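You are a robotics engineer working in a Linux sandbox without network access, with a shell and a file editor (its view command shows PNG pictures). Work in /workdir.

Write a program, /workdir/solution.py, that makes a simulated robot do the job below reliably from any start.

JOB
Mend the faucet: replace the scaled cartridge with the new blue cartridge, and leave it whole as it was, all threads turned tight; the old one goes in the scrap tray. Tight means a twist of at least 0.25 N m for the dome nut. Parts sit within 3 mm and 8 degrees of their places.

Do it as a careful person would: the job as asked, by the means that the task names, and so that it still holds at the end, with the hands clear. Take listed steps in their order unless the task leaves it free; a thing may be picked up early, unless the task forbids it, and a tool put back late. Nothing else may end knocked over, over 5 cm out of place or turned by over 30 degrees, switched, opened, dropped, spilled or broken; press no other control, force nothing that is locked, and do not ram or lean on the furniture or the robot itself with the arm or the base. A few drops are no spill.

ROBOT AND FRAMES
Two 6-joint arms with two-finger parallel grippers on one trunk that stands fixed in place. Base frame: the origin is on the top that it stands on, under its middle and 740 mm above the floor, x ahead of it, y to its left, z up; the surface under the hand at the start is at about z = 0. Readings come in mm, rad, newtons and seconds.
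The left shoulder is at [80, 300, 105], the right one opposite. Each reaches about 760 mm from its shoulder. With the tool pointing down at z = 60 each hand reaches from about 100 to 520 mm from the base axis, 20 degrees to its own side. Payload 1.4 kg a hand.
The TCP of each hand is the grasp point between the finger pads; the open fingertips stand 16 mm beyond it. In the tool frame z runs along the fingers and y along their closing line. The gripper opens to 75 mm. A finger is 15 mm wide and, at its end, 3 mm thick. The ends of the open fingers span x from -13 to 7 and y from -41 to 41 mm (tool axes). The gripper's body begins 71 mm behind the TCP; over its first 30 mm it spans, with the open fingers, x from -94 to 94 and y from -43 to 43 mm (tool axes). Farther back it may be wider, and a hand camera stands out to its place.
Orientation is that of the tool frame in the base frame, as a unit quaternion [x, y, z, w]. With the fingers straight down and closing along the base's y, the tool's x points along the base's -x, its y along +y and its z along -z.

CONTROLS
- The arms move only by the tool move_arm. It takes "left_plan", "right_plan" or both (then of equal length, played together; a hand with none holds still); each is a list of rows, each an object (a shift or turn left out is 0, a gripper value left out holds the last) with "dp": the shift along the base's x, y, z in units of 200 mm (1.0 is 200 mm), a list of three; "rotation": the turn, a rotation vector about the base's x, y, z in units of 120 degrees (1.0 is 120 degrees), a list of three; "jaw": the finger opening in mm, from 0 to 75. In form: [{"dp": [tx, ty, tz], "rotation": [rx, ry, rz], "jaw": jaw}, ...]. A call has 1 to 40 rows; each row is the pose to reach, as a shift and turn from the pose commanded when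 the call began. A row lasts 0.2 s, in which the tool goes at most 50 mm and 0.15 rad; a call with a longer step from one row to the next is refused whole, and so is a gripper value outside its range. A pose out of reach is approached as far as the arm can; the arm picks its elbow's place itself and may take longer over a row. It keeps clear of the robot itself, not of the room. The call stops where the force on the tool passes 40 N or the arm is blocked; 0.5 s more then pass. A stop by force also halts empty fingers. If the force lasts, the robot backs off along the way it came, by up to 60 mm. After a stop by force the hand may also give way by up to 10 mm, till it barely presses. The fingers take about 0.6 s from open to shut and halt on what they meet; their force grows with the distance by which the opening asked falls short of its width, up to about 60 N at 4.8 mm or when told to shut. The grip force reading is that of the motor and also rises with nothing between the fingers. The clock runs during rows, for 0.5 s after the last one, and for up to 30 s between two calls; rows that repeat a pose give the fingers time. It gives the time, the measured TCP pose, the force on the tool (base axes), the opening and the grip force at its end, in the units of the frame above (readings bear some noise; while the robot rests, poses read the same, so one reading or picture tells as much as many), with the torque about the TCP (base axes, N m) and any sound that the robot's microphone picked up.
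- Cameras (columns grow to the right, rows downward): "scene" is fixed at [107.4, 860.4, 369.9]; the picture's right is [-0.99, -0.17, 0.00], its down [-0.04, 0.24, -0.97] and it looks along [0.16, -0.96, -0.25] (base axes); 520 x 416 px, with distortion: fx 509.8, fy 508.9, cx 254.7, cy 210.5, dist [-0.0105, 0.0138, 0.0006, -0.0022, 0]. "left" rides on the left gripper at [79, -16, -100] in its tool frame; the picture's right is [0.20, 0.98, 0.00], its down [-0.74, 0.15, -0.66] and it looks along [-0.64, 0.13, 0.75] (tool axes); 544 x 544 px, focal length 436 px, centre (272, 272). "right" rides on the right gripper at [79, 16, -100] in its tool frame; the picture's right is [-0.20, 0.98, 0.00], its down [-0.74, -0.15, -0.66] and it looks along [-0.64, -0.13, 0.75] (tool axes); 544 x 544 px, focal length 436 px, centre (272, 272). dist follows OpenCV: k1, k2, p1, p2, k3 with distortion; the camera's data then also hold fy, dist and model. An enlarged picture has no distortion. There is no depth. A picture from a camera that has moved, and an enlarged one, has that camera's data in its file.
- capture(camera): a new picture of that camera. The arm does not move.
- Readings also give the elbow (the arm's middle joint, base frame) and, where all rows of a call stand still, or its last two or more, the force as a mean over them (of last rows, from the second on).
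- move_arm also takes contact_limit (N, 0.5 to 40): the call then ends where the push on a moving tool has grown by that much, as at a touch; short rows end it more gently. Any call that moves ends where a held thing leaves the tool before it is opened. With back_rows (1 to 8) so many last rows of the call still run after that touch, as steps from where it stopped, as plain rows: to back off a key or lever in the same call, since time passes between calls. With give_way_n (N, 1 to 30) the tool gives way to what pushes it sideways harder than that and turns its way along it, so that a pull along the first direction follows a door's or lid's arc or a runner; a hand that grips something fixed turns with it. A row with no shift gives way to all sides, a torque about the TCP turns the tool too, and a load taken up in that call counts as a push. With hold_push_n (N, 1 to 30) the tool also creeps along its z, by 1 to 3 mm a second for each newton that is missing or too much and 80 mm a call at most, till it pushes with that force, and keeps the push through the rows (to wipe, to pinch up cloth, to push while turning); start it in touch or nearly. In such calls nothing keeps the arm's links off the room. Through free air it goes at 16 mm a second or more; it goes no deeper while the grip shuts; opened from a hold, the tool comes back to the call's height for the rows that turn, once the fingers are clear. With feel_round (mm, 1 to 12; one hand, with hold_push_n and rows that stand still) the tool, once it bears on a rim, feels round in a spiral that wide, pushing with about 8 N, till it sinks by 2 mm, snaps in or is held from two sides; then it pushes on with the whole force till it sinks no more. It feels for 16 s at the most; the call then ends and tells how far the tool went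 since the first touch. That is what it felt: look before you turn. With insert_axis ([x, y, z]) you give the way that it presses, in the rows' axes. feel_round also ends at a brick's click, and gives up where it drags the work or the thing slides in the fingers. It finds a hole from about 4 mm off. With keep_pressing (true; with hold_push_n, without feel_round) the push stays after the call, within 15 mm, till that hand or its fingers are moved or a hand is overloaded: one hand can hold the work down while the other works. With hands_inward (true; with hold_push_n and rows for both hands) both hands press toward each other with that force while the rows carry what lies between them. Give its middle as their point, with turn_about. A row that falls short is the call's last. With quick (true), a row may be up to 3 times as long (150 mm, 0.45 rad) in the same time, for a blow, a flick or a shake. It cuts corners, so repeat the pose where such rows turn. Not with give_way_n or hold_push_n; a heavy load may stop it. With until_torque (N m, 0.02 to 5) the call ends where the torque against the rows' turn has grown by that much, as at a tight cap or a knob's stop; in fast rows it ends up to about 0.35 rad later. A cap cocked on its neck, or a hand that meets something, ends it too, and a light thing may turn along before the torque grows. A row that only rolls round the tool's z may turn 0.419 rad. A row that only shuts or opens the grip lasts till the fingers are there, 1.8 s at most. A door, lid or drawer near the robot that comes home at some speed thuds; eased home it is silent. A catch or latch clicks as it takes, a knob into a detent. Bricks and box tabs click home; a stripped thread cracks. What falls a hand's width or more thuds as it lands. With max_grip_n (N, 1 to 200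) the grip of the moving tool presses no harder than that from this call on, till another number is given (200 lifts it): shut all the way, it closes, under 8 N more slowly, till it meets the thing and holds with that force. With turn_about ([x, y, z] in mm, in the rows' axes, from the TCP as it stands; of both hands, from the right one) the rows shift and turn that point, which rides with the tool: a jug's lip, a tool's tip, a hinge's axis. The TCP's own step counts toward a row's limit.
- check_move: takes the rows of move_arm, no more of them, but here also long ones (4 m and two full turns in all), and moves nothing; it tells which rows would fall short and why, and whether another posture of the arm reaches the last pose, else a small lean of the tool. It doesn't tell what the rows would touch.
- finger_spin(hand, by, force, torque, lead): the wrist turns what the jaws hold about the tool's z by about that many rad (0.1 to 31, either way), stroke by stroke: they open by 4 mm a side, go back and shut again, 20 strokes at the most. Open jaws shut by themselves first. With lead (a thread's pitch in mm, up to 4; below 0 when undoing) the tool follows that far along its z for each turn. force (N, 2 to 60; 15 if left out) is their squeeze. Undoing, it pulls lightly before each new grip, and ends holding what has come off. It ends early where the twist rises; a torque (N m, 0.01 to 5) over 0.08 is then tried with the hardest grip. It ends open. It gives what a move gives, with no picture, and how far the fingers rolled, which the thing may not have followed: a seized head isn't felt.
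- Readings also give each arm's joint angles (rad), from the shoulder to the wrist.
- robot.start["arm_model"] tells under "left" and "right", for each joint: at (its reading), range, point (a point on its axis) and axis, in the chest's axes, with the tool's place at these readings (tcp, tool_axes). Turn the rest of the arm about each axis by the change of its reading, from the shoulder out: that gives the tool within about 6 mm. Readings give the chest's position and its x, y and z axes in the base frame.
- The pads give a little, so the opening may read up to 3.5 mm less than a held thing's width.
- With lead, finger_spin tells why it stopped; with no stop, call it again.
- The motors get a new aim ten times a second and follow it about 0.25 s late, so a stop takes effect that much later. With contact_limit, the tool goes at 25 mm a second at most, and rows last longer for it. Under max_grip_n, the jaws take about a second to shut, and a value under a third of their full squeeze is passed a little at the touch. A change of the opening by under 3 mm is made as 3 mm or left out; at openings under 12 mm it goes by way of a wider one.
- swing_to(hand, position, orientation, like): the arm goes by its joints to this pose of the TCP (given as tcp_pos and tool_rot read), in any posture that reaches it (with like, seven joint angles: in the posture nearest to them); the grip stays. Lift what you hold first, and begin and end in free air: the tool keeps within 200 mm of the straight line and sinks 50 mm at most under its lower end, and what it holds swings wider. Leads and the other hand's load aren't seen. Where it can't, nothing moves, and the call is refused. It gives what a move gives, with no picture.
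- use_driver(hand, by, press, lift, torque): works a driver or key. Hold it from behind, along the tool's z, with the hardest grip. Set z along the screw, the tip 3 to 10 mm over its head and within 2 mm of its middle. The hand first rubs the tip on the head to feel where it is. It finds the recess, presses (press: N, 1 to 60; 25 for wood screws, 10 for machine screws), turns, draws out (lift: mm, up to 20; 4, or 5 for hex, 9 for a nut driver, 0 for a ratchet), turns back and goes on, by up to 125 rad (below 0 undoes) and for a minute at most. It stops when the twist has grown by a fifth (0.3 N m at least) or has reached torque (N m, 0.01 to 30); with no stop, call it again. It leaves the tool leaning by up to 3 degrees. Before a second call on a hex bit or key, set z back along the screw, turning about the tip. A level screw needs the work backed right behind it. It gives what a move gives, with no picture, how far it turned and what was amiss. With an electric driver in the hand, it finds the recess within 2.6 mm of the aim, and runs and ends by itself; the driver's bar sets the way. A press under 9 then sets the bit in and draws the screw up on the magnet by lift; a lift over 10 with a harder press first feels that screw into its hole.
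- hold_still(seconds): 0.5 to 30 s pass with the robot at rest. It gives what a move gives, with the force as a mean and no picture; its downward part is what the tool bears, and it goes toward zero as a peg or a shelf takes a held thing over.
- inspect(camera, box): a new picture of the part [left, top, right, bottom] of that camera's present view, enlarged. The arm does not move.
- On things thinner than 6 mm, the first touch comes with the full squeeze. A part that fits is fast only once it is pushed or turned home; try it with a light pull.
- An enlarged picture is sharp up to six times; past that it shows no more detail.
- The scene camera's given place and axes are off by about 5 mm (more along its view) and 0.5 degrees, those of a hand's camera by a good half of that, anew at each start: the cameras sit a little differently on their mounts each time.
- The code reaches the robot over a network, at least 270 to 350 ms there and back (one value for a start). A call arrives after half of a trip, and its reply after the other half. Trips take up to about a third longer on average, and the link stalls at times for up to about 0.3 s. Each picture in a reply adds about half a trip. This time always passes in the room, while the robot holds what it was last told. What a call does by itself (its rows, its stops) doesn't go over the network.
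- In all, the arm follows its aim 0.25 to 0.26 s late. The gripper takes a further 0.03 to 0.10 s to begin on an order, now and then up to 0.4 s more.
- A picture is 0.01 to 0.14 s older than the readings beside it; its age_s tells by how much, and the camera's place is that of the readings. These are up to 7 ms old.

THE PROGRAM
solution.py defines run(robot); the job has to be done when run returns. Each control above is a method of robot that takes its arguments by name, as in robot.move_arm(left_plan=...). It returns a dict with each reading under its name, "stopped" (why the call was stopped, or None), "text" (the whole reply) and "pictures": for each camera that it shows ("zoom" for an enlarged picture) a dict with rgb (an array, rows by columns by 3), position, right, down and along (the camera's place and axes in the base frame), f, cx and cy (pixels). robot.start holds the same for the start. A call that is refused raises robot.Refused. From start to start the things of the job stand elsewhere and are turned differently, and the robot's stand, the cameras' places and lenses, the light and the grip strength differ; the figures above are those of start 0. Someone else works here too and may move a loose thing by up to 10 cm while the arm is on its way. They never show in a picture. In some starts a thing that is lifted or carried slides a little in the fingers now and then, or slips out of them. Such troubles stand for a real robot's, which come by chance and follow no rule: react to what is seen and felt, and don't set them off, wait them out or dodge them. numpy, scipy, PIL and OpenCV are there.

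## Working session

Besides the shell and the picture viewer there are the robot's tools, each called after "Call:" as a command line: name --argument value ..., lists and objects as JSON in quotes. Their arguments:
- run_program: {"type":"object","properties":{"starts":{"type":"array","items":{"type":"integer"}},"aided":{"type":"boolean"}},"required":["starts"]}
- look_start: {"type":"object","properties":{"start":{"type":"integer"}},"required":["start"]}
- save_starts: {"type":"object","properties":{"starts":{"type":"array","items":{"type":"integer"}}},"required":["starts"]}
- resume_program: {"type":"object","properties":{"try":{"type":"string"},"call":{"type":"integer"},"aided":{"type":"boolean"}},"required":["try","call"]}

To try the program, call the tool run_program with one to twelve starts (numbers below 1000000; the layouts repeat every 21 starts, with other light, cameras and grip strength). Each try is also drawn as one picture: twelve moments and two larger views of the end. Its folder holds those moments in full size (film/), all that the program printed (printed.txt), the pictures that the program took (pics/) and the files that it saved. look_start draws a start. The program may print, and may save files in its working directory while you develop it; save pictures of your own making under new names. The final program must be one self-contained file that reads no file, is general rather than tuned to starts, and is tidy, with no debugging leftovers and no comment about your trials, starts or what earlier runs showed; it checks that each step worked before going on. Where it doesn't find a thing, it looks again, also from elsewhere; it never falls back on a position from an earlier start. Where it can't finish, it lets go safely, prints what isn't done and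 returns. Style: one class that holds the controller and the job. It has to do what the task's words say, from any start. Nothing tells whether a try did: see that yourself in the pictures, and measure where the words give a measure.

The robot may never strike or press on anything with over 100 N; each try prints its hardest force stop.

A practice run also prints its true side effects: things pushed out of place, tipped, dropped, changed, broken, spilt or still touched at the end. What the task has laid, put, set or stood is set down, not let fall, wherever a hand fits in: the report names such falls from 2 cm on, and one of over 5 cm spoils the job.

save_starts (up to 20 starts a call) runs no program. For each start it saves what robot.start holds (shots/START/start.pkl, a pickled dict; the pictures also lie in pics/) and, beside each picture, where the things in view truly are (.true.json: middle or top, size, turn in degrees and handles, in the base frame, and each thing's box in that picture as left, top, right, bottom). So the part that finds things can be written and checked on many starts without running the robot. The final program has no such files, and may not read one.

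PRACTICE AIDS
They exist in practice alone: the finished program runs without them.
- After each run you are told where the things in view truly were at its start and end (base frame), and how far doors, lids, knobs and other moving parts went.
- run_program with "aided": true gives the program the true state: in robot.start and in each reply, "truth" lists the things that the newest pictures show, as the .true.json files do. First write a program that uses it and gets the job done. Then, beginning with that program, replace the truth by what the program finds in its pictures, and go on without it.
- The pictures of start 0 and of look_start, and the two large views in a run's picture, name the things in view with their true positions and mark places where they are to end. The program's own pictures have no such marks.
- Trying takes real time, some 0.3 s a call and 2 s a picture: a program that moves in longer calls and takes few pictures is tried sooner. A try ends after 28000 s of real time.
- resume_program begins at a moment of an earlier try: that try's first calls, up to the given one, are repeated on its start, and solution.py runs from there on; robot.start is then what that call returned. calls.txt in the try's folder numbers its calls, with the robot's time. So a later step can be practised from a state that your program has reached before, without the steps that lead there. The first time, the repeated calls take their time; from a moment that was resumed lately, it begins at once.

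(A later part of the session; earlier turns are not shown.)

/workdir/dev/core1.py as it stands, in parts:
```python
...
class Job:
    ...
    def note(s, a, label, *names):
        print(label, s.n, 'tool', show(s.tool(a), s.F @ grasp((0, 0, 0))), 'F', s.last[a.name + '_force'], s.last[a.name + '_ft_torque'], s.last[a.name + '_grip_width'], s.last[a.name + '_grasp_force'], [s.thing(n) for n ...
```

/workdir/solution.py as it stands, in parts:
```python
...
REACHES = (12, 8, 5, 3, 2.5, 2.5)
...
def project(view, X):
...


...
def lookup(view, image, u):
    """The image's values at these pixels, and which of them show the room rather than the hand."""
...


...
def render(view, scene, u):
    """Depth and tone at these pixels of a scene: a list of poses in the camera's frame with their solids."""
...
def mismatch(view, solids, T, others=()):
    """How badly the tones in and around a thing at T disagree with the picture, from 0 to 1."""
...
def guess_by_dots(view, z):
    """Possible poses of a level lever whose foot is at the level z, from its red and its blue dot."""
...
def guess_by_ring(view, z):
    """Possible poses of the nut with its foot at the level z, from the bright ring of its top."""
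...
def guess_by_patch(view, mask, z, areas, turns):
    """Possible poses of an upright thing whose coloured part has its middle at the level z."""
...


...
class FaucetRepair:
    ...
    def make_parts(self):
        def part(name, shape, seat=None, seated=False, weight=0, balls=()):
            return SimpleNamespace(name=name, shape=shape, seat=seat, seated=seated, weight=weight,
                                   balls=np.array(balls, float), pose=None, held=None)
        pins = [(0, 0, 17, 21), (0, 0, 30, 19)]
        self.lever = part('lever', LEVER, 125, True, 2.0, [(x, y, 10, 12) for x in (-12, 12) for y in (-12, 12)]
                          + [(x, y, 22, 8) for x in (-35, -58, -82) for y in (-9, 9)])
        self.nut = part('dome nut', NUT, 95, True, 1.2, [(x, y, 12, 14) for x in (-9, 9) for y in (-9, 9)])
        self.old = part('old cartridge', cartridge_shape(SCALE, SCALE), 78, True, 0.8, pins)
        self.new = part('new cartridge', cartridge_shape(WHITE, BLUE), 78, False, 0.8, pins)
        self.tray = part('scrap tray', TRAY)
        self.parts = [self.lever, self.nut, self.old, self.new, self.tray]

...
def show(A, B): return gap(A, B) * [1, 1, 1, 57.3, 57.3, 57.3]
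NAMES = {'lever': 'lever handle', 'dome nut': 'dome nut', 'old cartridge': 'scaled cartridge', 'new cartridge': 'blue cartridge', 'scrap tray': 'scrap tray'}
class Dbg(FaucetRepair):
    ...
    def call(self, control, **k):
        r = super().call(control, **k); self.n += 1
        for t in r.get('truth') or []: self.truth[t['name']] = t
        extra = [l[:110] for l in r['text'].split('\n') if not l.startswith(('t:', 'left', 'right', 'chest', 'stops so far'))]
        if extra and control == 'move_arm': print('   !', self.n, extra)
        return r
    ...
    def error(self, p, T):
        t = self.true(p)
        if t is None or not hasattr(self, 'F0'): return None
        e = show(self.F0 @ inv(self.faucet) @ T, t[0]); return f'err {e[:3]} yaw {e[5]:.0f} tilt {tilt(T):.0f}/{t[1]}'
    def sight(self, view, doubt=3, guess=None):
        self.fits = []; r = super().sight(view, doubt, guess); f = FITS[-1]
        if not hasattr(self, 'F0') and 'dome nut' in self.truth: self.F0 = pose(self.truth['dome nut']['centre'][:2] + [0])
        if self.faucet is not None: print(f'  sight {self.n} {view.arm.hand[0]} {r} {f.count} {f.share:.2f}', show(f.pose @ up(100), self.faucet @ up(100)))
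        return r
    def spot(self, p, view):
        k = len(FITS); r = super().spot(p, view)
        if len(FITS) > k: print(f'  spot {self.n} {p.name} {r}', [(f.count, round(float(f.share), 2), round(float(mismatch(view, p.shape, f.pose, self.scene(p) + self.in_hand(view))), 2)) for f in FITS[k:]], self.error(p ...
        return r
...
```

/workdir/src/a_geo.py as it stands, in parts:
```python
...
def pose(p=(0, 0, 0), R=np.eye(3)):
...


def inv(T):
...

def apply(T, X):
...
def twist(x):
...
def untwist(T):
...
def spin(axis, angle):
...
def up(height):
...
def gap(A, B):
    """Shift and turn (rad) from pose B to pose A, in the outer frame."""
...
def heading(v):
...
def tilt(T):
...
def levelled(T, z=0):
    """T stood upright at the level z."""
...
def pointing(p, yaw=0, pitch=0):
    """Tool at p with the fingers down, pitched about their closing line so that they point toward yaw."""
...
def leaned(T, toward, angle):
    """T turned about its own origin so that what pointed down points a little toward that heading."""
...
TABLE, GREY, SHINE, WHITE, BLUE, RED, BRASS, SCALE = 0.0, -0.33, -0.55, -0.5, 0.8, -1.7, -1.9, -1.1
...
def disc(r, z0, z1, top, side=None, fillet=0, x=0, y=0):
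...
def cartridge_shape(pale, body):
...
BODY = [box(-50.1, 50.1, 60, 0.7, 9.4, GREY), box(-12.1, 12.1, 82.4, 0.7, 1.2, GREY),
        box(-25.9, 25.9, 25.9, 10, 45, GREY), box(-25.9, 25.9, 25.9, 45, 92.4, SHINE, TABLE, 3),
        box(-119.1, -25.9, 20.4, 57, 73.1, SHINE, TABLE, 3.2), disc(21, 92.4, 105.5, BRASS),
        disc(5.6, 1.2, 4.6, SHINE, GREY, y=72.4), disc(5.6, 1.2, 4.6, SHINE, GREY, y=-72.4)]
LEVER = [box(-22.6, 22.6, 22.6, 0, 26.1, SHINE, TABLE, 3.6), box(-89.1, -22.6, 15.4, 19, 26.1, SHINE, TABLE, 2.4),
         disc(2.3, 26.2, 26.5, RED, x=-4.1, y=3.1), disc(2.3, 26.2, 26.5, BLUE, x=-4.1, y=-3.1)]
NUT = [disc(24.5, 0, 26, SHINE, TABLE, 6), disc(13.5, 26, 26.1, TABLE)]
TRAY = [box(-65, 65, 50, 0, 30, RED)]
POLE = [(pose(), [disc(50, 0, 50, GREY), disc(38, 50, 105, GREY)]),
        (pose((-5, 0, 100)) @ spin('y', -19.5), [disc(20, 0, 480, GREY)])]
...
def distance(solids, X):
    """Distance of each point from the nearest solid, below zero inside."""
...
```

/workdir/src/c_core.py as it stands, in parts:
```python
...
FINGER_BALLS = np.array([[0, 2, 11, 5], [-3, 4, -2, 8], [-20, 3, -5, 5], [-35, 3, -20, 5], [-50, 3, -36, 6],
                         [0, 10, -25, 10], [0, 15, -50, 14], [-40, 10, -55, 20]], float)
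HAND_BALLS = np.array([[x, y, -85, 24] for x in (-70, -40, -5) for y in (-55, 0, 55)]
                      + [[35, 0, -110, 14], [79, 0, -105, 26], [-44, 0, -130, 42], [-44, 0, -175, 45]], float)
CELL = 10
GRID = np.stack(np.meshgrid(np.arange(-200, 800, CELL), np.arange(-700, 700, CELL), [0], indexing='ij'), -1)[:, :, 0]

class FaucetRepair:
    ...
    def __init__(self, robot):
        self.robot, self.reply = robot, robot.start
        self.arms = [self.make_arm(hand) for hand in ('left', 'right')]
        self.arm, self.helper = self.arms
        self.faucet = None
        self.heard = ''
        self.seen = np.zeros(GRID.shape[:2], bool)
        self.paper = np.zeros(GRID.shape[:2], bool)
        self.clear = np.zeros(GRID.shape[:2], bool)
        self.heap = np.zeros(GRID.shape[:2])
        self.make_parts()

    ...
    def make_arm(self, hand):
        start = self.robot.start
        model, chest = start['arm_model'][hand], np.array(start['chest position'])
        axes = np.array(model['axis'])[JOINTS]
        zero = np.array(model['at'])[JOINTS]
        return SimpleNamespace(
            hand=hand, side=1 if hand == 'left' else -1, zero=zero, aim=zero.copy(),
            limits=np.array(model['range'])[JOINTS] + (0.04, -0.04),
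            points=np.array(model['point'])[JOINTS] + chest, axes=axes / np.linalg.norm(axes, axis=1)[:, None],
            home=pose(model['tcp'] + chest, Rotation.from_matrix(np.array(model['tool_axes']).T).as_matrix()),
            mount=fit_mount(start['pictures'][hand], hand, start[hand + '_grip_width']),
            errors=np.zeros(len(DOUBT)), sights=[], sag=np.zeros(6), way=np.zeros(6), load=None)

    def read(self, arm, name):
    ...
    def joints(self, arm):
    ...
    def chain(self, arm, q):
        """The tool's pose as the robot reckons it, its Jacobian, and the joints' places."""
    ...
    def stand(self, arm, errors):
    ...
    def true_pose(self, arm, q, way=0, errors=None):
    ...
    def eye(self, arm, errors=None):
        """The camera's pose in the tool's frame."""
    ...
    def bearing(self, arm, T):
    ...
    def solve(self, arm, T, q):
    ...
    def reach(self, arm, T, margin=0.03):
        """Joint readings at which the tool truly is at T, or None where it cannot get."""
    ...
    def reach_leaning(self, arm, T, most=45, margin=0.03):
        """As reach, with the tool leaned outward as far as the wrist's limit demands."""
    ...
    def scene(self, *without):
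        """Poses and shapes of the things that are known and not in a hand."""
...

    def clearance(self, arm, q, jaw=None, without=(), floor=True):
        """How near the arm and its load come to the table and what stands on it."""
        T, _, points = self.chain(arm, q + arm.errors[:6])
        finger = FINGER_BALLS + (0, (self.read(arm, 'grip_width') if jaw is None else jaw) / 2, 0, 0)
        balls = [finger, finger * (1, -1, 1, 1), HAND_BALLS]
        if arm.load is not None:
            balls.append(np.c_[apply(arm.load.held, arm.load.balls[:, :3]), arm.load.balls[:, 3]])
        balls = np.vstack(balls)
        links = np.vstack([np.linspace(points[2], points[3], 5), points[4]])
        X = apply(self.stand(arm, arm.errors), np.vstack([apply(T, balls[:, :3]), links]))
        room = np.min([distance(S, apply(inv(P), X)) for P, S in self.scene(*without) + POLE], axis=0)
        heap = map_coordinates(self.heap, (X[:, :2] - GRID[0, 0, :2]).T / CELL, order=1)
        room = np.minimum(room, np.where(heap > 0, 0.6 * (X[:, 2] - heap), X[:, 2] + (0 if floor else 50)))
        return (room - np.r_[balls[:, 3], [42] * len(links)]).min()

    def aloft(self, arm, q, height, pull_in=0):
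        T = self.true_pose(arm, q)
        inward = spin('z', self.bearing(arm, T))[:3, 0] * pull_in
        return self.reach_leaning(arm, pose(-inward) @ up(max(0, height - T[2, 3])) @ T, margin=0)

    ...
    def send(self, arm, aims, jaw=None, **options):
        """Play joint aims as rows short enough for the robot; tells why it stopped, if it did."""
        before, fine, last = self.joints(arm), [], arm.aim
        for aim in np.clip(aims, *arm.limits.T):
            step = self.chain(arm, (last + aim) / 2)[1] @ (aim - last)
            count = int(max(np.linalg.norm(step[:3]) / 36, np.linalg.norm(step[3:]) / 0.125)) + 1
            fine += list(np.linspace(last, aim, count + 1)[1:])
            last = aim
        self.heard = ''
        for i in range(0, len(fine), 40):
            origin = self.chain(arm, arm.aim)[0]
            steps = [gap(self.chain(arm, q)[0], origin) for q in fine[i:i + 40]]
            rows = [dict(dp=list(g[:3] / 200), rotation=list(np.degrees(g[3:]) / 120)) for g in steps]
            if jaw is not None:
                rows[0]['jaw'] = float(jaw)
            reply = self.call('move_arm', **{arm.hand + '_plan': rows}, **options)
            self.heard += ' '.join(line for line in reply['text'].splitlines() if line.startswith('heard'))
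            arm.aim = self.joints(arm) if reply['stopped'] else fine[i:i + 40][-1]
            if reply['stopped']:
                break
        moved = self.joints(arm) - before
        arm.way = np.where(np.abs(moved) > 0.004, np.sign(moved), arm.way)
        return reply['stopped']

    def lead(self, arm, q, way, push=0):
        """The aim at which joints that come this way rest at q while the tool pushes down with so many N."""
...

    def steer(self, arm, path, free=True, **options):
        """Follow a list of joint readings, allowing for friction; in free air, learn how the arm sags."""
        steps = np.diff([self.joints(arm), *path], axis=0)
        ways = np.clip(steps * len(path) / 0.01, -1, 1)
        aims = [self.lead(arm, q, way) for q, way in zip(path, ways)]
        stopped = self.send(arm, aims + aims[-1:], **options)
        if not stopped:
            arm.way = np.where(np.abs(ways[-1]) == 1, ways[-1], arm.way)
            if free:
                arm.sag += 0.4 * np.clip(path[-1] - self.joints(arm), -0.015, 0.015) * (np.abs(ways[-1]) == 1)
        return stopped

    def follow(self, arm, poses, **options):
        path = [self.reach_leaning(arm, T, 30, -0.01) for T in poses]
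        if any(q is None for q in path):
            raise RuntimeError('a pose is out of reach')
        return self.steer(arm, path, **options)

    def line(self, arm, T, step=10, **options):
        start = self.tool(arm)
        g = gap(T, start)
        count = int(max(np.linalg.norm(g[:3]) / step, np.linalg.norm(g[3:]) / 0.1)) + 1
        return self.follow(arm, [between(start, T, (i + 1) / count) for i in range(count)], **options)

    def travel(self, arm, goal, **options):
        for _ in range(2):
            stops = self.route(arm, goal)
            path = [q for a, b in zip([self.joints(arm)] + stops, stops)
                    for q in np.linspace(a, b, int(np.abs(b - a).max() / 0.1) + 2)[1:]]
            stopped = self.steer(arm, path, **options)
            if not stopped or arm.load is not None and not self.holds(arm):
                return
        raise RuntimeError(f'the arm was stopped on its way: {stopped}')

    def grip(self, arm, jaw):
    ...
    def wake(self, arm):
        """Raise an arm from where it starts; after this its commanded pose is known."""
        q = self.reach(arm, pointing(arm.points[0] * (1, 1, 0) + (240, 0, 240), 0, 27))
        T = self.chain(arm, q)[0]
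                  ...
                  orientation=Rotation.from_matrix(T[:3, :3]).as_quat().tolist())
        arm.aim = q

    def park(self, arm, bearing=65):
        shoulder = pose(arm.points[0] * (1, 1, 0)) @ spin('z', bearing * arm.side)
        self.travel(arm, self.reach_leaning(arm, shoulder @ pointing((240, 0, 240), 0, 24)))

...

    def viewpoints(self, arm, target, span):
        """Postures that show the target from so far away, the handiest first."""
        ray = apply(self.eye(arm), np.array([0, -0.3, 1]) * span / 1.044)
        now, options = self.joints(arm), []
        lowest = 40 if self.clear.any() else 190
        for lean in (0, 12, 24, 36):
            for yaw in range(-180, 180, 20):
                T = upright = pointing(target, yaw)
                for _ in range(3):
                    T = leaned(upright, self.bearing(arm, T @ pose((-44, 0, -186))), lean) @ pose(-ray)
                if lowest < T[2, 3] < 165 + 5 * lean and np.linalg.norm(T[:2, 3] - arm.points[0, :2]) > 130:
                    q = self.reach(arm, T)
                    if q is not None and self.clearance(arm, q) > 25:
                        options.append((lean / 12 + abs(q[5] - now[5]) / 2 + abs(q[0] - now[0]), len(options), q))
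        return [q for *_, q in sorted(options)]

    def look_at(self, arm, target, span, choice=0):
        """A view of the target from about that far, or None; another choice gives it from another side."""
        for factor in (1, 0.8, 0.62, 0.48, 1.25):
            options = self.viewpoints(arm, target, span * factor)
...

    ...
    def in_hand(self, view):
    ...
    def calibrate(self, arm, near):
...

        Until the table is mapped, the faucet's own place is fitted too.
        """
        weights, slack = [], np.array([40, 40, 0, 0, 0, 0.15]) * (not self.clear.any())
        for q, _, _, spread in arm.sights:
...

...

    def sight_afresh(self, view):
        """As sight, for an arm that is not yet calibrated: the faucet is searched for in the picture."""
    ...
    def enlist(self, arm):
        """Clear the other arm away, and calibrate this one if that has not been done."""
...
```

View /workdir/runs/019_start20/pics/000_scene.png

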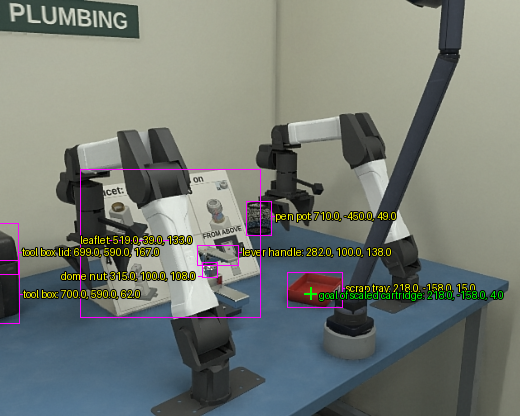

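```bash
cd /workdir && python3 - <<'E'
import pickle,numpy as np
np.set_printoptions(precision=3,suppress=True)
s=pickle.load(open('shots/0/start.pkl','rb'))
for h in ('left','right'):
    print(h); 
    for k,v in s['arm_model'][h].items(): print(k, v)
E
```

```text
left
at [0.01082, 0.43895, 0.0, 1.36764, 1.34949, 1.55631, 0.0178]
range [[-2.58309, 3.01942], [-1.53589, 2.05949], [0.0, 0.0], [0.03491, 3.05433], [-1.53589, 1.53589], [0.03491, 3.10669], [-2.05949, 2.05949]]
point [[60.0, 300.0, -40.9], [80.0, 299.8, 0.0], [80.0, 299.8, 0.0], [192.2, 298.6, 239.0], [444.4, 295.8, 240.1], [482.8, 295.4, 165.5], [442.8, 295.4, 130.8]]
axis [[0.0, 0.0, -1.0], [0.0108, 0.9999, 0.0], [0.0, 0.0, 0.0], [0.0108, 0.9999, 0.0], [0.0108, 0.9999, 0.0], [0.9998, -0.0108, -0.0146], [0.0147, 0.0144, 0.9998]]
slides [False, False, False, False, False, False, False]
tcp [396.9, 293.2, 0.5]
tool_axes [[-0.9999, -0.007, 0.0148], [-0.0072, 0.9999, -0.0143], [-0.0147, -0.0144, -0.9998]]
right
at [0.00977, 0.45204, 0.0, 1.28491, 1.42384, 1.55683, 0.01885]
range [[-2.58309, 3.01942], [-1.53589, 2.05949], [0.0, 0.0], [0.03491, 3.05433], [-1.53589, 1.53589], [0.03491, 3.10669], [-2.05949, 2.05949]]
point [[60.0, -300.0, -40.9], [80.0, -299.8, 0.0], [80.0, -299.8, 0.0], [195.3, -298.7, 237.5], [446.9, -296.2, 256.2], [484.9, -295.8, 181.4], [444.8, -295.7, 146.9]]
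axis [[0.0, 0.0, 1.0], [-0.0098, 1.0, 0.0], [0.0, 0.0, 0.0], [-0.0098, 1.0, 0.0], [-0.0098, 1.0, 0.0], [-0.9998, -0.0098, 0.0192], [-0.0193, 0.0138, -0.9997]]
slides [False, False, False, False, False, False, False]
tcp [398.2, -293.5, 16.8]
tool_axes [[-0.9998, 0.009, 0.0195], [0.0093, 0.9999, 0.0136], [-0.0193, 0.0138, -0.9997]]
```

```bash
cd /workdir && python3 - <<'E'
import re
s=open('src/c_core.py').read()
s=s.replace("""        self.faucet = None
        self.heard = ''
""","""        self.faucet, self.anchored, self.heard = None, False, ''
""")
s=s.replace("""        return reply['stopped']

    def lead(""","""        if arm.load is not None and not self.holds(arm, arm.load):
            part, arm.load = arm.load, None
            part.pose = self.tool(arm) @ part.held
            raise LookupError(f'the {part.name} slipped out of the fingers')
        return reply['stopped']

    def holds(self, arm, part):
        return abs(self.read(arm, 'grip_width') - part.width) < 3.5 and self.read(arm, 'grasp_force') > 5

    def lead(""")
s=s.replace("def steer(self, arm, path, free=True, **options):","def steer(self, arm, path, free=True, push=0, **options):")
s=s.replace("aims = [self.lead(arm, q, way) for q, way in zip(path, ways)]","aims = [self.lead(arm, q, way, push) for q, way in zip(path, ways)]")
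s=s.replace("""            if not stopped or arm.load is not None and not self.holds(arm):
                return
        raise RuntimeError(f'the arm was stopped on its way: {stopped}')
""","""            if not stopped:
                return
        raise RuntimeError(f'the arm was stopped on its way: {stopped}')

    def move(self, arm, T, **options):
        goal = self.reach_leaning(arm, T)
        if goal is None:
            raise RuntimeError('a pose is out of reach')
        self.travel(arm, goal, **options)

    def settle(self, arm, T, point=(0, 0, 0), tolerance=0.7):
        \"\"\"Come down to T again and again, till friction leaves this point of the tool right over its place.\"\"\"
        goal = self.reach_leaning(arm, T, 30, -0.01)
        if goal is None:
            raise RuntimeError('a pose is out of reach')
        down = np.linalg.solve(self.chain(arm, goal)[1], [0, 0, -1, 0, 0, 0])
        run_up = 4 * down + 0.012 * np.where(down < 0, -1, 1)
        for attempt in range(8):
            miss = apply(self.true_pose(arm, goal), point) - apply(self.tool(arm), point)
            if np.linalg.norm(miss * (1, 1, 0.3)) < tolerance * (1 + attempt / 8):
                return
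            self.steer(arm, [goal - run_up], free=False)
            self.steer(arm, [goal - run_up * share for share in (0.6, 0.3, 0)])
""")
s=s.replace("""        self.travel(arm, self.reach_leaning(arm, shoulder @ pointing((240, 0, 240), 0, 24)))""","""        self.move(arm, shoulder @ pointing((240, 0, 240), 0, 24))""")
s=s.replace("""        arm.aim = q

""","""        arm.aim = q
        self.grip(arm, 0)

""")
old=s[s.index("    def viewpoints("):s.index("    def look_at(")]
new='''    def viewpoints(self, arm, target, span):
        """Postures that show the target from so far away, the steepest and handiest first."""
        ray = apply(self.eye(arm), np.array([0, -0.3, 1]) * span / 1.044)
        now, options = self.joints(arm), []
        lowest = 190 if self.faucet is None else 105 if arm.load is None else 150
        for lean in (0, 12, 24, 36):
            for yaw in range(-180, 180, 20):
                T = upright = pointing(target, yaw)
                for _ in range(3):
                    T = leaned(upright, self.bearing(arm, T @ pose((-44, 0, -186))), lean) @ pose(-ray)
                if lowest < T[2, 3] < 165 + 5 * lean and np.linalg.norm(T[:2, 3] - arm.points[0, :2]) > 130:
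                    q = self.reach(arm, T)
                    if q is not None and self.clearance(arm, q) > 25:
                        steepness = ((T @ self.eye(arm))[2, 3] - target[2]) / span
                        effort = lean / 40 + abs(q[5] - now[5]) / 6 + abs(q[0] - now[0]) / 3
                        options.append((effort - 6 * steepness, len(options), q))
        return [q for *_, q in sorted(options)]

'''
s=s.replace(old,new)
s=s.replace("""        Until the table is mapped, the faucet's own place is fitted too.""","""        Until one arm is calibrated, the faucet's own place is fitted too.""")
s=s.replace("* (not self.clear.any())","* (not self.anchored)")
open('src/c_core.py','w').write(s)
E
cat > src/d_job.py <<'E'
    # ------------------------------------------------------------ finding the things

    def make_parts(self):
        def part(name, shape, seat=None, seated=False, weight=0, width=0, opening=0, grips=(), balls=()):
            return SimpleNamespace(name=name, shape=shape, seat=seat, seated=seated, weight=weight, width=width,
                                   opening=opening, grips=grips, balls=np.array(balls, float), pose=None, held=None)
        hub = [pointing((-14, 0, 24), 0, pitch) for pitch in (20, 28)]
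        blade = [(x, y, 10, 12) for x in (-12, 12) for y in (-12, 12)]
        blade += [(x, y, 22, 8) for x in (-35, -58, -82) for y in (-9, 9)]
        rim = [spin('z', yaw) @ NUT_GRIP for yaw in range(0, 360, 30)]
        stem = [spin('z', yaw) @ pointing((-4, 0, 64), 0, pitch) for pitch in (18, 26, 34) for yaw in (0, -90, 90, 180)]
        barrel = [(0, 0, 17, 21), (0, 0, 30, 19)]
        self.lever = part('lever', LEVER, 125, True, 2.0, 43.7, 66, hub, blade)
        self.nut = part('dome nut', NUT, 95, True, 1.2, 48.5, 68, rim, [(x, y, 12, 14) for x in (-9, 9) for y in (-9, 9)])
        self.old = part('old cartridge', cartridge_shape(SCALE, SCALE), 78, True, 0.8, 8, 40, stem, barrel)
        self.new = part('new cartridge', cartridge_shape(WHITE, BLUE), 78, False, 0.8, 8, 40, stem, barrel)
        self.tray = part('scrap tray', TRAY)
        self.parts = [self.lever, self.nut, self.old, self.new, self.tray]

    def guesses(self, part, view):
        if part is self.lever:
            return guess_by_dots(view, 0)
        if part is self.nut:
            return guess_by_ring(view, 0)
        if part is self.tray:
            return guess_by_patch(view, view.tone < -1.2, 15, (2500, 25000), range(0, 180, 15))
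        mask = view.tone > 0.35 if part is self.new else view.tone < -0.75
        return guess_by_patch(view, mask, 28, (500, 3000), range(0, 360, 15))

    def spot(self, part, view):
        """Find a thing that stands upright on the table in a view; tells whether it is there."""
        others = self.scene(part) + self.in_hand(view)
        guesses = list(self.guesses(part, view)) + ([] if part.pose is None else [levelled(part.pose)])
        for T in sorted(guesses, key=lambda T: mismatch(view, part.shape, T, others))[:3]:
            found = fit(view, part.shape, T, [12, 12, 2, 0.01, 0.01, 0.3], others)
            if found.count > 40 and found.share > 0.55 and mismatch(view, part.shape, found.pose, others) < 0.2:
                part.pose = levelled(found.pose, found.pose[2, 3])
                return True
        return False

    def ground(self, view, z=0):
        """Pixels of the map's cells at this level, and which of them no known thing hides."""
        seen = inv(view.camera)
        X = apply(seen, GRID + (0, 0, z))
        u = project(view, X)
        shown = lookup(view, view.tone, u)[1] & (X[..., 2] > 0) & (np.linalg.norm(X, axis=2) < 700)
        things = [(seen @ T, solids) for T, solids in self.scene() + self.in_hand(view) + POLE]
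        shown[shown] = render(view, things, u[shown])[0] > X[shown][:, 2]
        return u, shown

    def chart(self, view):
        """Note where this view shows bare table, and where the leaflet, which leans back like a heap."""
        u, shown = self.ground(view)
        tone, light = lookup(view, view.tone, u)[0], lookup(view, view.rgb[..., 0], u)[0]
        bare = shown & (np.abs(tone) < 0.17)
        if bare.any():
            self.clear |= bare
            self.paper |= shown & (tone < -0.25) & (light > 1.6 * np.median(light[bare]))
        sheet = cv2.morphologyEx((self.paper & ~self.clear).astype(np.uint8), cv2.MORPH_CLOSE, np.ones((5, 5)))
        sheet = cv2.morphologyEx(sheet, cv2.MORPH_OPEN, np.ones((9, 9)))
        self.heap = np.minimum(1.4 * CELL * cv2.distanceTransform(sheet, cv2.DIST_L2, 5), 270)
        return shown, bare

    def sweep(self, arm, centre, radius, content):
        """Look over the table round a centre, nearest first, until content(view) holds."""
        away = np.linalg.norm(GRID[..., :2] - centre[:2], axis=2)
        in_reach = np.linalg.norm(GRID[..., :2] - arm.points[0, :2], axis=2) < 620
        todo = (away < radius) & (GRID[..., 0] > -60) & in_reach
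        for T, solids in POLE + [(self.faucet, BODY)] + [(pose(a.points[0] * (1, 1, 0)), ARM_FOOT) for a in self.arms]:
            todo &= distance(solids, apply(inv(T), GRID.reshape(-1, 3))).reshape(todo.shape) > 15
        for _ in range(10):
            todo &= self.heap == 0
            worth = cv2.erode(todo.astype(np.uint8), np.ones((3, 3))) > 0
            if not worth.any():
                break
            density = cv2.blur(worth.astype(np.float32), (19, 19))
            target = GRID[np.unravel_index(np.argmax(worth * (density - away / 400 + 2)), todo.shape)]
            todo &= np.linalg.norm(GRID - target, axis=2) > 50
            view = self.look_at(arm, target, 380)
            if view is not None:
                self.chart(view)
                shown = self.ground(view)[1] & self.ground(view, 60)[1]
                todo &= cv2.erode(shown.astype(np.uint8), np.ones((5, 5))) == 0
                if content(view):
                    return True
        return False

    def locate(self, part):
        """Find a thing on the table: where it was last seen, then round about, then with the other arm."""
        last = part.pose[:3, 3] * (1, 1, 0)
        loaded = [arm for arm in self.arms if arm.load is not None]
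        far = np.linalg.norm(last - self.arm.points[0]) > 520
        for arm in loaded or ((self.helper, self.arm) if far else (self.arm, self.helper)):
            self.enlist(arm)
            for choice, span in enumerate((270, 330)):
                view = self.look_at(arm, last + (0, 0, 25), span, choice)
                if view is not None and self.spot(part, view):
                    return
            if self.sweep(arm, last, 260, lambda view: self.spot(part, view)):
                return
        raise RuntimeError(f'the {part.name} is not to be found')

    def survey(self):
        """Find the faucet, calibrate the nearer arm on it, and find the other things and the free table."""
        for arm in self.arms:
            self.wake(arm)
        for arm, x, y in [(arm, x, y) for x, y in ((270, 60), (270, 200), (160, 0), (400, 0)) for arm in self.arms]:
            view = self.look_at(arm, (x, y * arm.side, 100), 300)
            if view is not None and self.sight_afresh(view):
                break
        else:
            raise RuntimeError('the faucet is not to be seen')
        if self.faucet[1, 3] < -20:
            self.arm, self.helper = self.helper, self.arm
        self.enlist(self.arm)
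        self.anchored = True
        self.helper.sights.clear()

        def all_found(view):
            return all([part.pose is not None or self.spot(part, view) for part in (self.new, self.tray)])
        self.sweep(self.arm, self.faucet[:3, 3], 230, lambda view: all_found(view) and False)
        for radius in (400, 600):
            for arm in (self.arm, self.helper):
                if self.new.pose is None or self.tray.pose is None:
                    self.enlist(arm)
                    self.sweep(arm, self.faucet[:3, 3], radius, all_found)
        for part in (self.new, self.tray):
            if part.pose is None:
                raise RuntimeError(f'the {part.name} is not to be found')

    # ------------------------------------------------------------ handling

    def workable(self, arm, part, P, grip, rise=0):
        """Whether the arm can hold the part at P with this grip, and raise it straight by so much."""
        q = self.reach(arm, P @ grip, 0.06)
        return (q is not None and self.reach(arm, up(rise) @ P @ grip, 0.04) is not None
                and self.reach_leaning(arm, P @ grip @ up(-70)) is not None
                and self.clearance(arm, q, part.opening, contact=part) > 6)

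    def room_for(self, arm, part, grip, yaws):
        """A pose on the bare table, near the faucet and away from the other things, to set the part down at."""
        room = CELL * cv2.distanceTransform((self.clear & (self.heap == 0)).astype(np.uint8), cv2.DIST_L2, 5)
        X = GRID.reshape(-1, 3)
        for T, solids in self.scene(part) + POLE:
            room = np.minimum(room, distance(solids, apply(inv(T), X + (0, 0, 5))).reshape(room.shape))
        radius = np.linalg.norm(GRID[..., :2] - arm.points[0, :2], axis=2)
        score = (np.minimum(room, 125) - 0.25 * np.linalg.norm(GRID - self.faucet[:3, 3], axis=2)
                 - 0.25 * np.abs(radius - 280))
        middle = pose(-part.balls[:, :3].mean(0) * (1, 1, 0))
        extent = 18 + np.linalg.norm(apply(middle, part.balls[:, :3])[:, :2], axis=1).max() + part.balls[0, 3] / 2
        score[room < extent] = -np.inf
        for _ in range(25):
            cell = np.unravel_index(score.argmax(), score.shape)
            if score[cell] == -np.inf:
                break
            away = np.linalg.norm(GRID - GRID[cell], axis=2)
            score[away < 35] = -np.inf
            places = [pose(GRID[cell]) @ spin('z', self.bearing(arm, pose(GRID[cell])) + yaw) @ middle for yaw in yaws]
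            P = next((P for P in places if self.workable(arm, part, P, grip, 25)), None)
            view = None if P is None else self.look_at(arm, GRID[cell], 300)
            if view is not None:
                shown, bare = (x[away < extent] for x in self.chart(view))
                if shown.mean() > 0.7 and bare.sum() > 0.95 * shown.sum():
                    return P
        raise RuntimeError(f'there is no room to set the {part.name} down')

    def gauge(self, view, doubt=2.5):
        """Measure how the part lies in the fingers, in whose plane it may have slid or turned."""
        part, tool = view.arm.load, view.camera @ inv(self.eye(view.arm))
        found = fit(view, part.shape, tool @ part.held, [doubt, 1, doubt, 0.006, doubt / 100, 0.012], self.scene(),
                    REACHES[1:], inv(part.held))
        if found.count > 30 and found.share > 0.45:
            part.held = inv(tool) @ found.pose

    def seize(self, arm, part, grip):
        """Shut the fingers, which centres the part between them, and note how it is held."""
        self.grip(arm, 0)
        if not self.holds(arm, part):
            raise LookupError(f'the fingers did not get hold of the {part.name}')
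        slid = untwist(inv(self.tool(arm)) @ part.pose @ grip) * (1, 0, 1, 0, 1, 0)
        arm.load, part.held, part.seated = part, twist(slid) @ inv(grip), False

    def carried(self, arm):
        return self.tool(arm) @ arm.load.held

    def carry(self, arm, P, **options):
        """Move the held part along a straight line to the pose P."""
        return self.line(arm, P @ inv(arm.load.held), **options)

    def release(self, arm):
        part, arm.load = arm.load, None
        part.pose = self.faucet @ up(part.seat) if part.seated else self.tool(arm) @ part.held
        self.steer(arm, [self.joints(arm)], free=False)
        self.grip(arm, part.opening)

    def withdraw(self, arm, height=70):
        self.line(arm, up(height) @ self.tool(arm), step=15)

    def pick_up(self, arm, part, grip):
        """Take a part off the table, watching on the way down that it is still where it was."""
        self.enlist(arm)
        self.move(arm, part.pose @ grip @ up(-85), jaw=part.opening)
        for height in (40, 0):
            before = part.pose
            found = self.spot(part, self.look(arm))
            if part is self.nut:
                part.pose = pose(part.pose[:3, 3], before[:3, :3])
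            shift = gap(part.pose, before)
            if not found or np.linalg.norm(shift[:3]) > 15 or abs(shift[5]) > 0.35:
                raise LookupError(f'the {part.name} is not where it was')
            self.line(arm, part.pose @ grip @ up(-height), step=8)
        self.settle(arm, part.pose @ grip, tolerance=1.8)
        self.seize(arm, part, grip)
        self.gauge(self.look(arm), 1.5)
        self.withdraw(arm, 80)

    def set_down(self, arm, P):
        """Stand the held part at P: lower it till the table takes it, and let go."""
        part = arm.load
        self.move(arm, up(80) @ P @ inv(part.held))
        self.gauge(self.look(arm))
        self.carry(arm, up(14) @ P, step=15)
        lag = self.carried(arm)[2, 3] - P[2, 3] - 14
        for depth in (-5, -10, -15, -20):
            self.carry(arm, up(depth) @ P, step=4, free=False)
            if self.carried(arm)[2, 3] - P[2, 3] - depth > np.clip(lag, -1, 2) + 4:
                break
        self.release(arm)
        part.pose = levelled(part.pose, P[2, 3])
        self.withdraw(arm, 85)

    def take_from_seat(self, arm, part, grip, height):
        """Pull the lever or the cartridge straight up and off the faucet."""
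        self.enlist(arm)
        self.move(arm, part.pose @ grip @ up(-55), jaw=part.opening)
        self.sight(self.look(arm))
        self.line(arm, part.pose @ grip, step=8)
        self.sight(self.look(arm))
        self.settle(arm, part.pose @ grip, tolerance=1.5)
        self.seize(arm, part, grip)
        for pull in (0, 10, 20):
            self.carry(arm, up(height) @ part.pose, step=4, free=False, push=-pull)
            if self.carried(arm)[2, 3] > part.seat + height - 12:
                return self.withdraw(arm, 22)
        part.seated = True
        self.release(arm)
        raise RuntimeError(f'the {part.name} does not come off')

    def hover(self, arm, P):
        """Bring the held part to P over the faucet, and measure both afresh there."""
        self.carry(arm, P, step=6)
        view = self.look(arm)
        self.gauge(view)
        self.sight(view)

    def enter(self, arm, P, mouth, depth):
        """Lower the held part past the mouth of its seat P, so many mm above it, trying round about if need be."""
        part = arm.load
        for x, y in PECKS:
            over = pose((x, y, mouth + 4)) @ P
            self.settle(arm, over @ inv(part.held), part.held[:3, 3])
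            self.carry(arm, up(-4 - depth) @ over, step=2.5, free=False, push=3)
            if self.carried(arm)[2, 3] < P[2, 3] + mouth - depth / 2:
                return pose(self.carried(arm)[:3, 3] * (1, 1, 0) + P[:3, 3] * (0, 0, 1), P[:3, :3])
            self.carry(arm, over, step=4, free=False)
        raise RuntimeError(f'the {part.name} does not go into its place')

    # ------------------------------------------------------------ the nut's thread

    def nut_pose(self, arm, rise, roll):
        """The nut so high over its seat, turned so that the wrist that holds it has about this roll."""
        return pose(self.faucet[:3, 3] + (0, 0, self.nut.seat + rise)) @ spin('z', self.bearing(arm, self.faucet) + roll)

    def stroke(self, arm, rise, start, end, grip=NUT_GRIP, step=7, **options):
        """Turn the tool round the faucet's axis from one roll to another."""
        rolls = np.linspace(start, end, int(abs(end - start) / step) + 2)[1:]
        return self.follow(arm, [self.nut_pose(arm, rise, roll) @ grip for roll in rolls], free=False, **options)

    def reach_round_nut(self, arm, rise):
        self.enlist(arm)
        self.move(arm, self.nut_pose(arm, rise + 68, 0) @ NUT_GRIP, jaw=self.nut.opening)
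        self.line(arm, self.nut_pose(arm, rise + 28, 0) @ NUT_GRIP)
        self.line(arm, self.nut_pose(arm, rise, 0) @ NUT_GRIP, step=6)
        for start, end in ((0, STROKE), (STROKE, -STROKE)):
            self.sight(self.look(arm))
            self.stroke(arm, rise, start, end, step=12)
        self.sight(self.look(arm))

    def comes_up(self, arm):
        """Try the held part with a light pull."""
        before = self.tool(arm)
        self.line(arm, up(9) @ before, step=3, free=False)
        return self.tool(arm)[2, 3] > before[2, 3] + 5

    def unscrew(self):
        arm, nut = self.arm, self.nut
        self.reach_round_nut(arm, 0)
        for count in range(12):
            rise = min(0.75 * count, 4)
            self.settle(arm, self.nut_pose(arm, rise, -STROKE) @ NUT_GRIP, tolerance=2.5)
            self.grip(arm, 0)
            self.stroke(arm, rise + 1, -STROKE, STROKE, until_torque=2)
            if count >= 4:
                self.stroke(arm, rise + 1, STROKE, STROKE - 5)
                before = self.tool(arm)
                if self.comes_up(arm):
                    nut.pose = self.tool(arm) @ inv(before) @ self.nut_pose(arm, 5, STROKE - 5)
                    self.seize(arm, nut, NUT_GRIP)
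                    self.carry(arm, self.nut_pose(arm, 29, STROKE - 5), step=5)
                    return self.carry(arm, self.nut_pose(arm, 72, STROKE - 5))
                self.line(arm, before, free=False)
            self.grip(arm, nut.opening)
            self.stroke(arm, rise + 0.75, STROKE, -STROKE, step=12)
        raise RuntimeError('the dome nut does not come off')

    def screw_on(self):
        arm, nut = self.arm, self.nut
        self.move(arm, self.nut_pose(arm, 72, STROKE - 30) @ inv(nut.held))
        self.hover(arm, self.nut_pose(arm, 60, STROKE - 30))
        self.hover(arm, self.nut_pose(arm, 29, STROKE - 30))
        self.enter(arm, self.nut_pose(arm, 4.5, STROKE - 30), 17, 17)
        self.stroke(arm, 4.5, STROKE - 30, STROKE, inv(nut.held), push=4)
        self.stroke(arm, 4, STROKE, -STROKE, inv(nut.held), step=5, push=4, until_torque=0.4)
        nut.seated = True
        self.release(arm)
        for count in range(1, 12):
            rise = max(4.5 - 0.75 * count, 0.5)
            self.stroke(arm, rise, -STROKE, STROKE, step=12)
            self.grip(arm, 0)
            stopped = self.stroke(arm, rise - 0.5, STROKE, -STROKE, step=5 if count < 4 else 2, until_torque=0.4)
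            if stopped:
                break
            self.grip(arm, nut.opening)
        self.grip(arm, nut.opening)
        self.withdraw(arm, 30)
        self.withdraw(arm, 45)

    # ------------------------------------------------------------ the steps of the job

    def choose_grip(self, part, goals):
        """An arm and a grip that serve both where the part is and at one of the goals(arm), or None."""
        for arm in (self.arm, self.helper):
            for grip in part.grips:
                if (self.workable(arm, part, part.pose, grip, 42 if part.seated else 20)
                        and any(self.workable(arm, part, P, grip, rise) for P, rise in goals(arm))):
                    return arm, grip
        return None

    def fetch(self, part, rise):
        """Pick a part up in such a way that it can go onto the faucet; returns the arm that holds it."""
        self.locate(part)
        choice = self.choose_grip(part, lambda arm: [(self.faucet @ up(part.seat), rise)])
        if choice is None:
            raise RuntimeError('no direct grip')
        self.pick_up(choice[0], part, choice[1])
        return choice[0]

    def remove_lever(self):
        grip = self.lever.grips[0]
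        place = self.room_for(self.arm, self.lever, grip, (0, 30, -30))
        self.take_from_seat(self.arm, self.lever, grip, 34)
        self.set_down(self.arm, place)

    def remove_nut(self):
        place = self.room_for(self.arm, self.nut, NUT_GRIP, (0, 45, -45))
        self.unscrew()
        self.set_down(self.arm, place)

    def tray_places(self, arm):
        middle = pose(self.tray.pose[:3, 3] + (0, 0, 4))
        return [(middle @ spin('z', self.bearing(arm, middle) + yaw), 35) for yaw in (0, 25, -25, 90, -90, 180)]

    def scrap_old(self):
        choice = self.choose_grip(self.old, self.tray_places)
        if choice is None:
            raise RuntimeError('the scrap tray is out of reach')
        arm, grip = choice
        self.take_from_seat(arm, self.old, grip, 38)
        self.locate(self.tray)
        self.set_down(arm, next(P for P, rise in self.tray_places(arm) if self.workable(arm, self.old, P, grip, rise)))

    def insert_new(self):
        part = self.new
        arm = self.fetch(part, 40)
        seat = self.faucet @ up(part.seat)
        self.move(arm, up(60) @ seat @ inv(part.held))
        self.hover(arm, up(36) @ seat)
        seat = self.enter(arm, seat, 27.5, 10)
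        for yaw in (0, 4, -4, 8, -8):
            self.carry(arm, seat @ spin('z', yaw), step=3, free=False, push=6)
            if self.carried(arm)[2, 3] < part.seat + 3:
                break
        else:
            raise RuntimeError('the key does not go in')
        self.carry(arm, seat, free=False, push=12)
        part.seated = True
        self.release(arm)
        self.withdraw(arm, 45)

    def refit_nut(self):
        self.locate(self.nut)
        self.nut.pose = pose(self.nut.pose[:3, 3]) @ spin('z', self.bearing(self.arm, self.nut.pose))
        self.pick_up(self.arm, self.nut, NUT_GRIP)
        self.screw_on()

    def refit_lever(self):
        part = self.lever
        arm = self.fetch(part, 32)
        seat = self.faucet @ up(part.seat)
        self.move(arm, up(50) @ seat @ inv(part.held))
        self.hover(arm, up(27) @ seat)
        seat = self.enter(arm, seat, 19, 9)
        for push in (6, 12, 18, 25, 32):
            self.carry(arm, seat, step=3, free=False, push=push)
            if 'click' in self.heard:
                break
        part.seated = True
        self.release(arm)
        self.withdraw(arm, 55)

    def work(self):
        self.survey()
        for step in (self.remove_lever, self.remove_nut, self.scrap_old, self.insert_new, self.refit_nut, self.refit_lever):
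            step()
        self.park(self.arm)
E
python3 - <<'E'
s=open('/workdir/src/c_core.py').read()
s=s.replace("""CELL = 10
""","""NUT_GRIP = pointing((0, 0, 22)) @ pose((2, 0, 0))
STROKE = 92                                            # degrees that the wrist rolls to each side of its middle
PECKS = [(0, 0)] + [(r * np.cos(a), r * np.sin(a)) for r, n in ((1.8, 6), (3.5, 10)) for a in np.arange(n) * 2 * np.pi / n]
CELL = 10
""")
s=s.replace("""        self.seen = np.zeros(GRID.shape[:2], bool)
""","")
old=s[s.index("    def clearance("):s.index("    def aloft(")]
new='''    def clearance(self, arm, q, jaw=None, contact=None):
        """How near the arm and its load come to the table and what stands on it.

        Where the hand is to be in contact with a part, neither that nor the load nor the bare table counts.
        """
        T, _, points = self.chain(arm, q + arm.errors[:6])
        finger = FINGER_BALLS + (0, (self.read(arm, 'grip_width') if jaw is None else jaw) / 2, 0, 0)
        balls = [finger, finger * (1, -1, 1, 1), HAND_BALLS]
        if arm.load is not None and contact is None:
            balls.append(np.c_[apply(arm.load.held, arm.load.balls[:, :3]), arm.load.balls[:, 3]])
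        balls = np.vstack(balls)
        links = np.vstack([np.linspace(points[2], points[3], 5), points[4]])
        X = apply(self.stand(arm, arm.errors), np.vstack([apply(T, balls[:, :3]), links]))
        room = np.min([distance(S, apply(inv(P), X)) for P, S in self.scene(contact) + POLE], axis=0)
        heap = map_coordinates(self.heap, (X[:, :2] - GRID[0, 0, :2]).T / CELL, order=1)
        room = np.minimum(room, np.where(heap > 0, 0.6 * (X[:, 2] - heap), X[:, 2] + (0 if contact is None else 10)))
        return (room - np.r_[balls[:, 3], [42] * len(links)]).min()

'''
s=s.replace(old,new)
open('/workdir/src/c_core.py','w').write(s)
s=open('/workdir/src/a_geo.py').read()
s=s.replace("""POLE = [""","""ARM_FOOT = [disc(75, 0, 120, GREY)]
POLE = [""")
open('/workdir/src/a_geo.py','w').write(s)
E
cat > src/z_dbg.py <<'E'


import pickle, time, traceback
np.set_printoptions(precision=1, suppress=True, linewidth=200)
OUT = open('dbg.txt', 'w')
def say(*a): print(*a, file=OUT, flush=True)
def show(A, B): return gap(A, B) * [1, 1, 1, 57.3, 57.3, 57.3]
NAMES = {'lever': 'lever handle', 'dome nut': 'dome nut', 'old cartridge': 'scaled cartridge', 'new cartridge': 'blue cartridge', 'scrap tray': 'scrap tray'}
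class Dbg(FaucetRepair):
    def __init__(self, robot):
        self.log = []; self.steers = []; self.n = 0; self.truth = {t['name']: t for t in robot.start.get('truth') or []}; self.tag = ''; self.depth = 0; self.fresh = set()
        super().__init__(robot)
    def call(self, control, **k):
        r = super().call(control, **k); self.n += 1
        self.fresh = {t['name'] for t in r.get('truth') or []}
        for t in r.get('truth') or []: self.truth[t['name']] = t
        extra = [l[:130] for l in r['text'].split('\n') if not l.startswith(('t:', 'left', 'right', 'chest', 'stops so far', 'pictures'))]
        if extra and control == 'move_arm': say('   !', self.n, extra, [(r[h + '_grip_width'], r[h + '_grasp_force']) for h in ('left', 'right')])
        return r
    def state(self, arm):
        T = self.tool(arm) if arm.load is None else self.carried(arm); p = T[:3, 3] - self.faucet[:3, 3]
        s = f"{self.n} {arm.hand[0]} {'tool' if arm.load is None else 'load'} {p} yaw {heading(T[:3, 0]):.0f} tilt {tilt(T):.1f} F {self.read(arm, 'force')} tz {self.read(arm, 'ft_torque')[2]:.2f} w {self.read(arm, 'grip_width')} g {self.read(arm, 'grasp_force')}"
        q = arm.load or (self.nut if 'screw' in self.tag else None)
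        if q is not None and NAMES[q.name] in self.fresh and hasattr(self, 'F0'):
            t = self.true(q); s += f' | true {t[0][:3, 3] - self.F0[:3, 3]} yaw {heading(t[0][:3, 0]):.0f} tilt {t[1]}'
        return s
    def steer(self, arm, path, free=True, **k):
        q0 = self.joints(arm); r = super().steer(arm, path, free, **k)
        if free and not r: self.steers.append((arm.hand, q0, np.array(path), self.joints(arm), arm.aim.copy(), arm.load and arm.load.name))
        return r
    def follow(self, arm, poses, **k):
        r = super().follow(arm, poses, **k)
        if not k.get('free', True): say('    go', self.state(arm), {a: b for a, b in k.items() if a != 'free'} or '', f'lag5 {1000 * (arm.aim - self.joints(arm))[5]:.0f}')
        return r
    def settle(self, arm, T, point=(0, 0, 0), **k):
        n = self.n; super().settle(arm, T, point, **k); say('    settle', (self.n - n) // 2, apply(self.tool(arm), point) - apply(T, point), self.state(arm))
    def look(self, arm):
        v = super().look(arm)
        self.log.append(dict(n=self.n, rgb=v.rgb, f=v.f, centre=v.centre, q=v.q, way=v.way, hand=arm.hand, camera=v.camera, jaw=float(self.read(arm, 'grip_width')), truth=dict(self.truth), faucet=self.faucet, eye=self.eye(arm), tag=self.tag,
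                             load=arm.load and (arm.load.name, arm.load.held), parts={p.name: (p.pose, p.seated) for p in self.parts}))
        return v
    def dump(self):
        for v in self.log: v['rgb'] = cv2.imencode('.png', v['rgb'])[1]
        pickle.dump(dict(views=self.log, steers=self.steers, arms={a.hand: {k: x for k, x in vars(a).items() if k != 'load'} for a in self.arms}, faucet=self.faucet), open('log.pkl', 'wb'))
        im = np.dstack([self.clear * 200, self.paper * 100, self.heap * .9]).astype(np.uint8)
        for T, S in self.scene(): im[distance(S, apply(inv(T), (GRID + (0, 0, 22)).reshape(-1, 3))).reshape(im.shape[:2]) < 5] = 255
        cv2.imwrite('map.png', im[::-1, ::-1])
    def true(self, p):
        t = self.truth.get(NAMES[p.name])
        if t is None or 'centre' not in t: return None
        c = {'lever': (-33, 0, 13.5), 'dome nut': (0, 0, 13), 'scrap tray': (0, 0, 15)}.get(p.name, (-1.5, 0, 33))
        return pose(t['centre']) @ spin('z', t.get('yaw', 0) + (0 if p.name == 'scrap tray' else 90)) @ pose(-np.array(c)), t.get('tilt')
    def error(self, p, T):
        t = self.true(p)
        if t is None or not hasattr(self, 'F0'): return ''
        e = show(self.F0 @ inv(self.faucet) @ T, t[0]); return f'err {e[:3]} yaw {e[5]:.0f} tilt {tilt(T):.0f}/{t[1]}'
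    def sight(self, view, doubt=3, guess=None):
        r = super().sight(view, doubt, guess); f = FITS[-1]
        if not hasattr(self, 'F0') and 'dome nut' in self.truth: self.F0 = pose(self.truth['dome nut']['centre'][:2] + [0])
        if self.faucet is not None: say(f'  sight {self.n} {view.arm.hand[0]} {r} {f.count} {f.share:.2f}', show(f.pose @ up(100), self.faucet @ up(100)))
        return r
    def spot(self, p, view):
        k = len(FITS); r = super().spot(p, view)
        if len(FITS) > k: say(f'  spot {self.n} {p.name} {r}', [(f.count, round(float(f.share), 2), round(float(mismatch(view, p.shape, f.pose, self.scene(p) + self.in_hand(view))), 2)) for f in FITS[k:]], (p.pose[:3, 3], self.error(p, p.pose)) if r else '')
        return r
    def gauge(self, view, *a, **k):
        p = view.arm.load; h = p.held; r = super().gauge(view, *a, **k); f = FITS[-1]
        say(f'  gauge {self.n} {p.name} {f.count} {f.share:.2f}', show(p.held, h), self.error(p, self.carried(view.arm)))
        return r
def traced(name):
    def f(self, *a, **k):
        old = self.tag; self.tag = name; say(f"> {name} {self.n} t={self.reply['t']}", *[x.name for x in a if hasattr(x, 'name')])
        try: return getattr(FaucetRepair, name)(self, *a, **k)
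        except Exception as e:
            if not getattr(e, 'told', 0): e.told = 1; say(f'X {name} {self.n}: {e!r}')
            raise
        finally: self.tag = old
    return f
for name in 'survey locate room_for pick_up set_down take_from_seat enter unscrew screw_on fetch remove_lever remove_nut scrap_old insert_new refit_nut refit_lever recover relay tighten inspect_work give_up'.split():
    if hasattr(FaucetRepair, name): setattr(Dbg, name, traced(name))
FITS = []; _fit = fit
def fit(*a, **k):
    FITS.append(_fit(*a, **k)); return FITS[-1]
def run(robot):
    j = Dbg(robot)
    try:
        j.work(); print('END', j.n, j.reply['t'])
    except Exception as e:
        say(traceback.format_exc()); print('FAILED', j.n, repr(e))
    finally:
        j.dump()
E
cat > mk.sh <<'E'
#!/bin/sh
cd /workdir && cat src/[a-d]_*.py src/z_dbg.py > solution.py && python3 -c "import ast;ast.parse(open('solution.py').read())"
E
chmod +x mk.sh && ./mk.sh
```

```text
(no output)
```

Call:
run_program --starts '[21]' --aided true

```text
start 21: the program ran to its end; ended at 336 s after 138 calls; force stops 0; side effects: none; picture: runs/020_start21/film.png
truly, at the start (base frame, mm): blue cartridge middle [234.0, 294.0, 33.0], turned -89.0 degrees; dome nut middle [315.0, 100.0, 108.0], turned -90.0 degrees; lever handle middle [282.0, 100.0, 138.0], turned -90.0 degrees; scrap tray middle [338.0, -122.0, 15.0], turned -71.0 degrees; leaflet middle [594.0, 56.0, 133.0], turned -101.0 degrees; pen pot middle [710.0, -450.0, 49.0], turned -90.0 degrees; tool box lid middle [699.0, 590.0, 167.0], turned to -0.0 degrees (shut 0.0, open 105.0); tool box middle [700.0, 590.0, 62.0], turned -90.0 degrees
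truly, at the end (base frame, mm): blue cartridge middle [234.0, 294.0, 33.0], turned -89.0 degrees; dome nut middle [176.0, 11.0, 13.0], turned 154.0 degrees; lever handle middle [378.0, 302.0, 14.0], turned -90.0 degrees; leaflet middle [594.0, 56.0, 133.0], turned -101.0 degrees
truly, parts that move: tool box lid turns from 0 (shut) to 105 (open) degrees: -0 at the start, -0 to -0 on the way, -0 at the end
FAILED 138 LookupError('the fingers did not get hold of the new cartridge')
```

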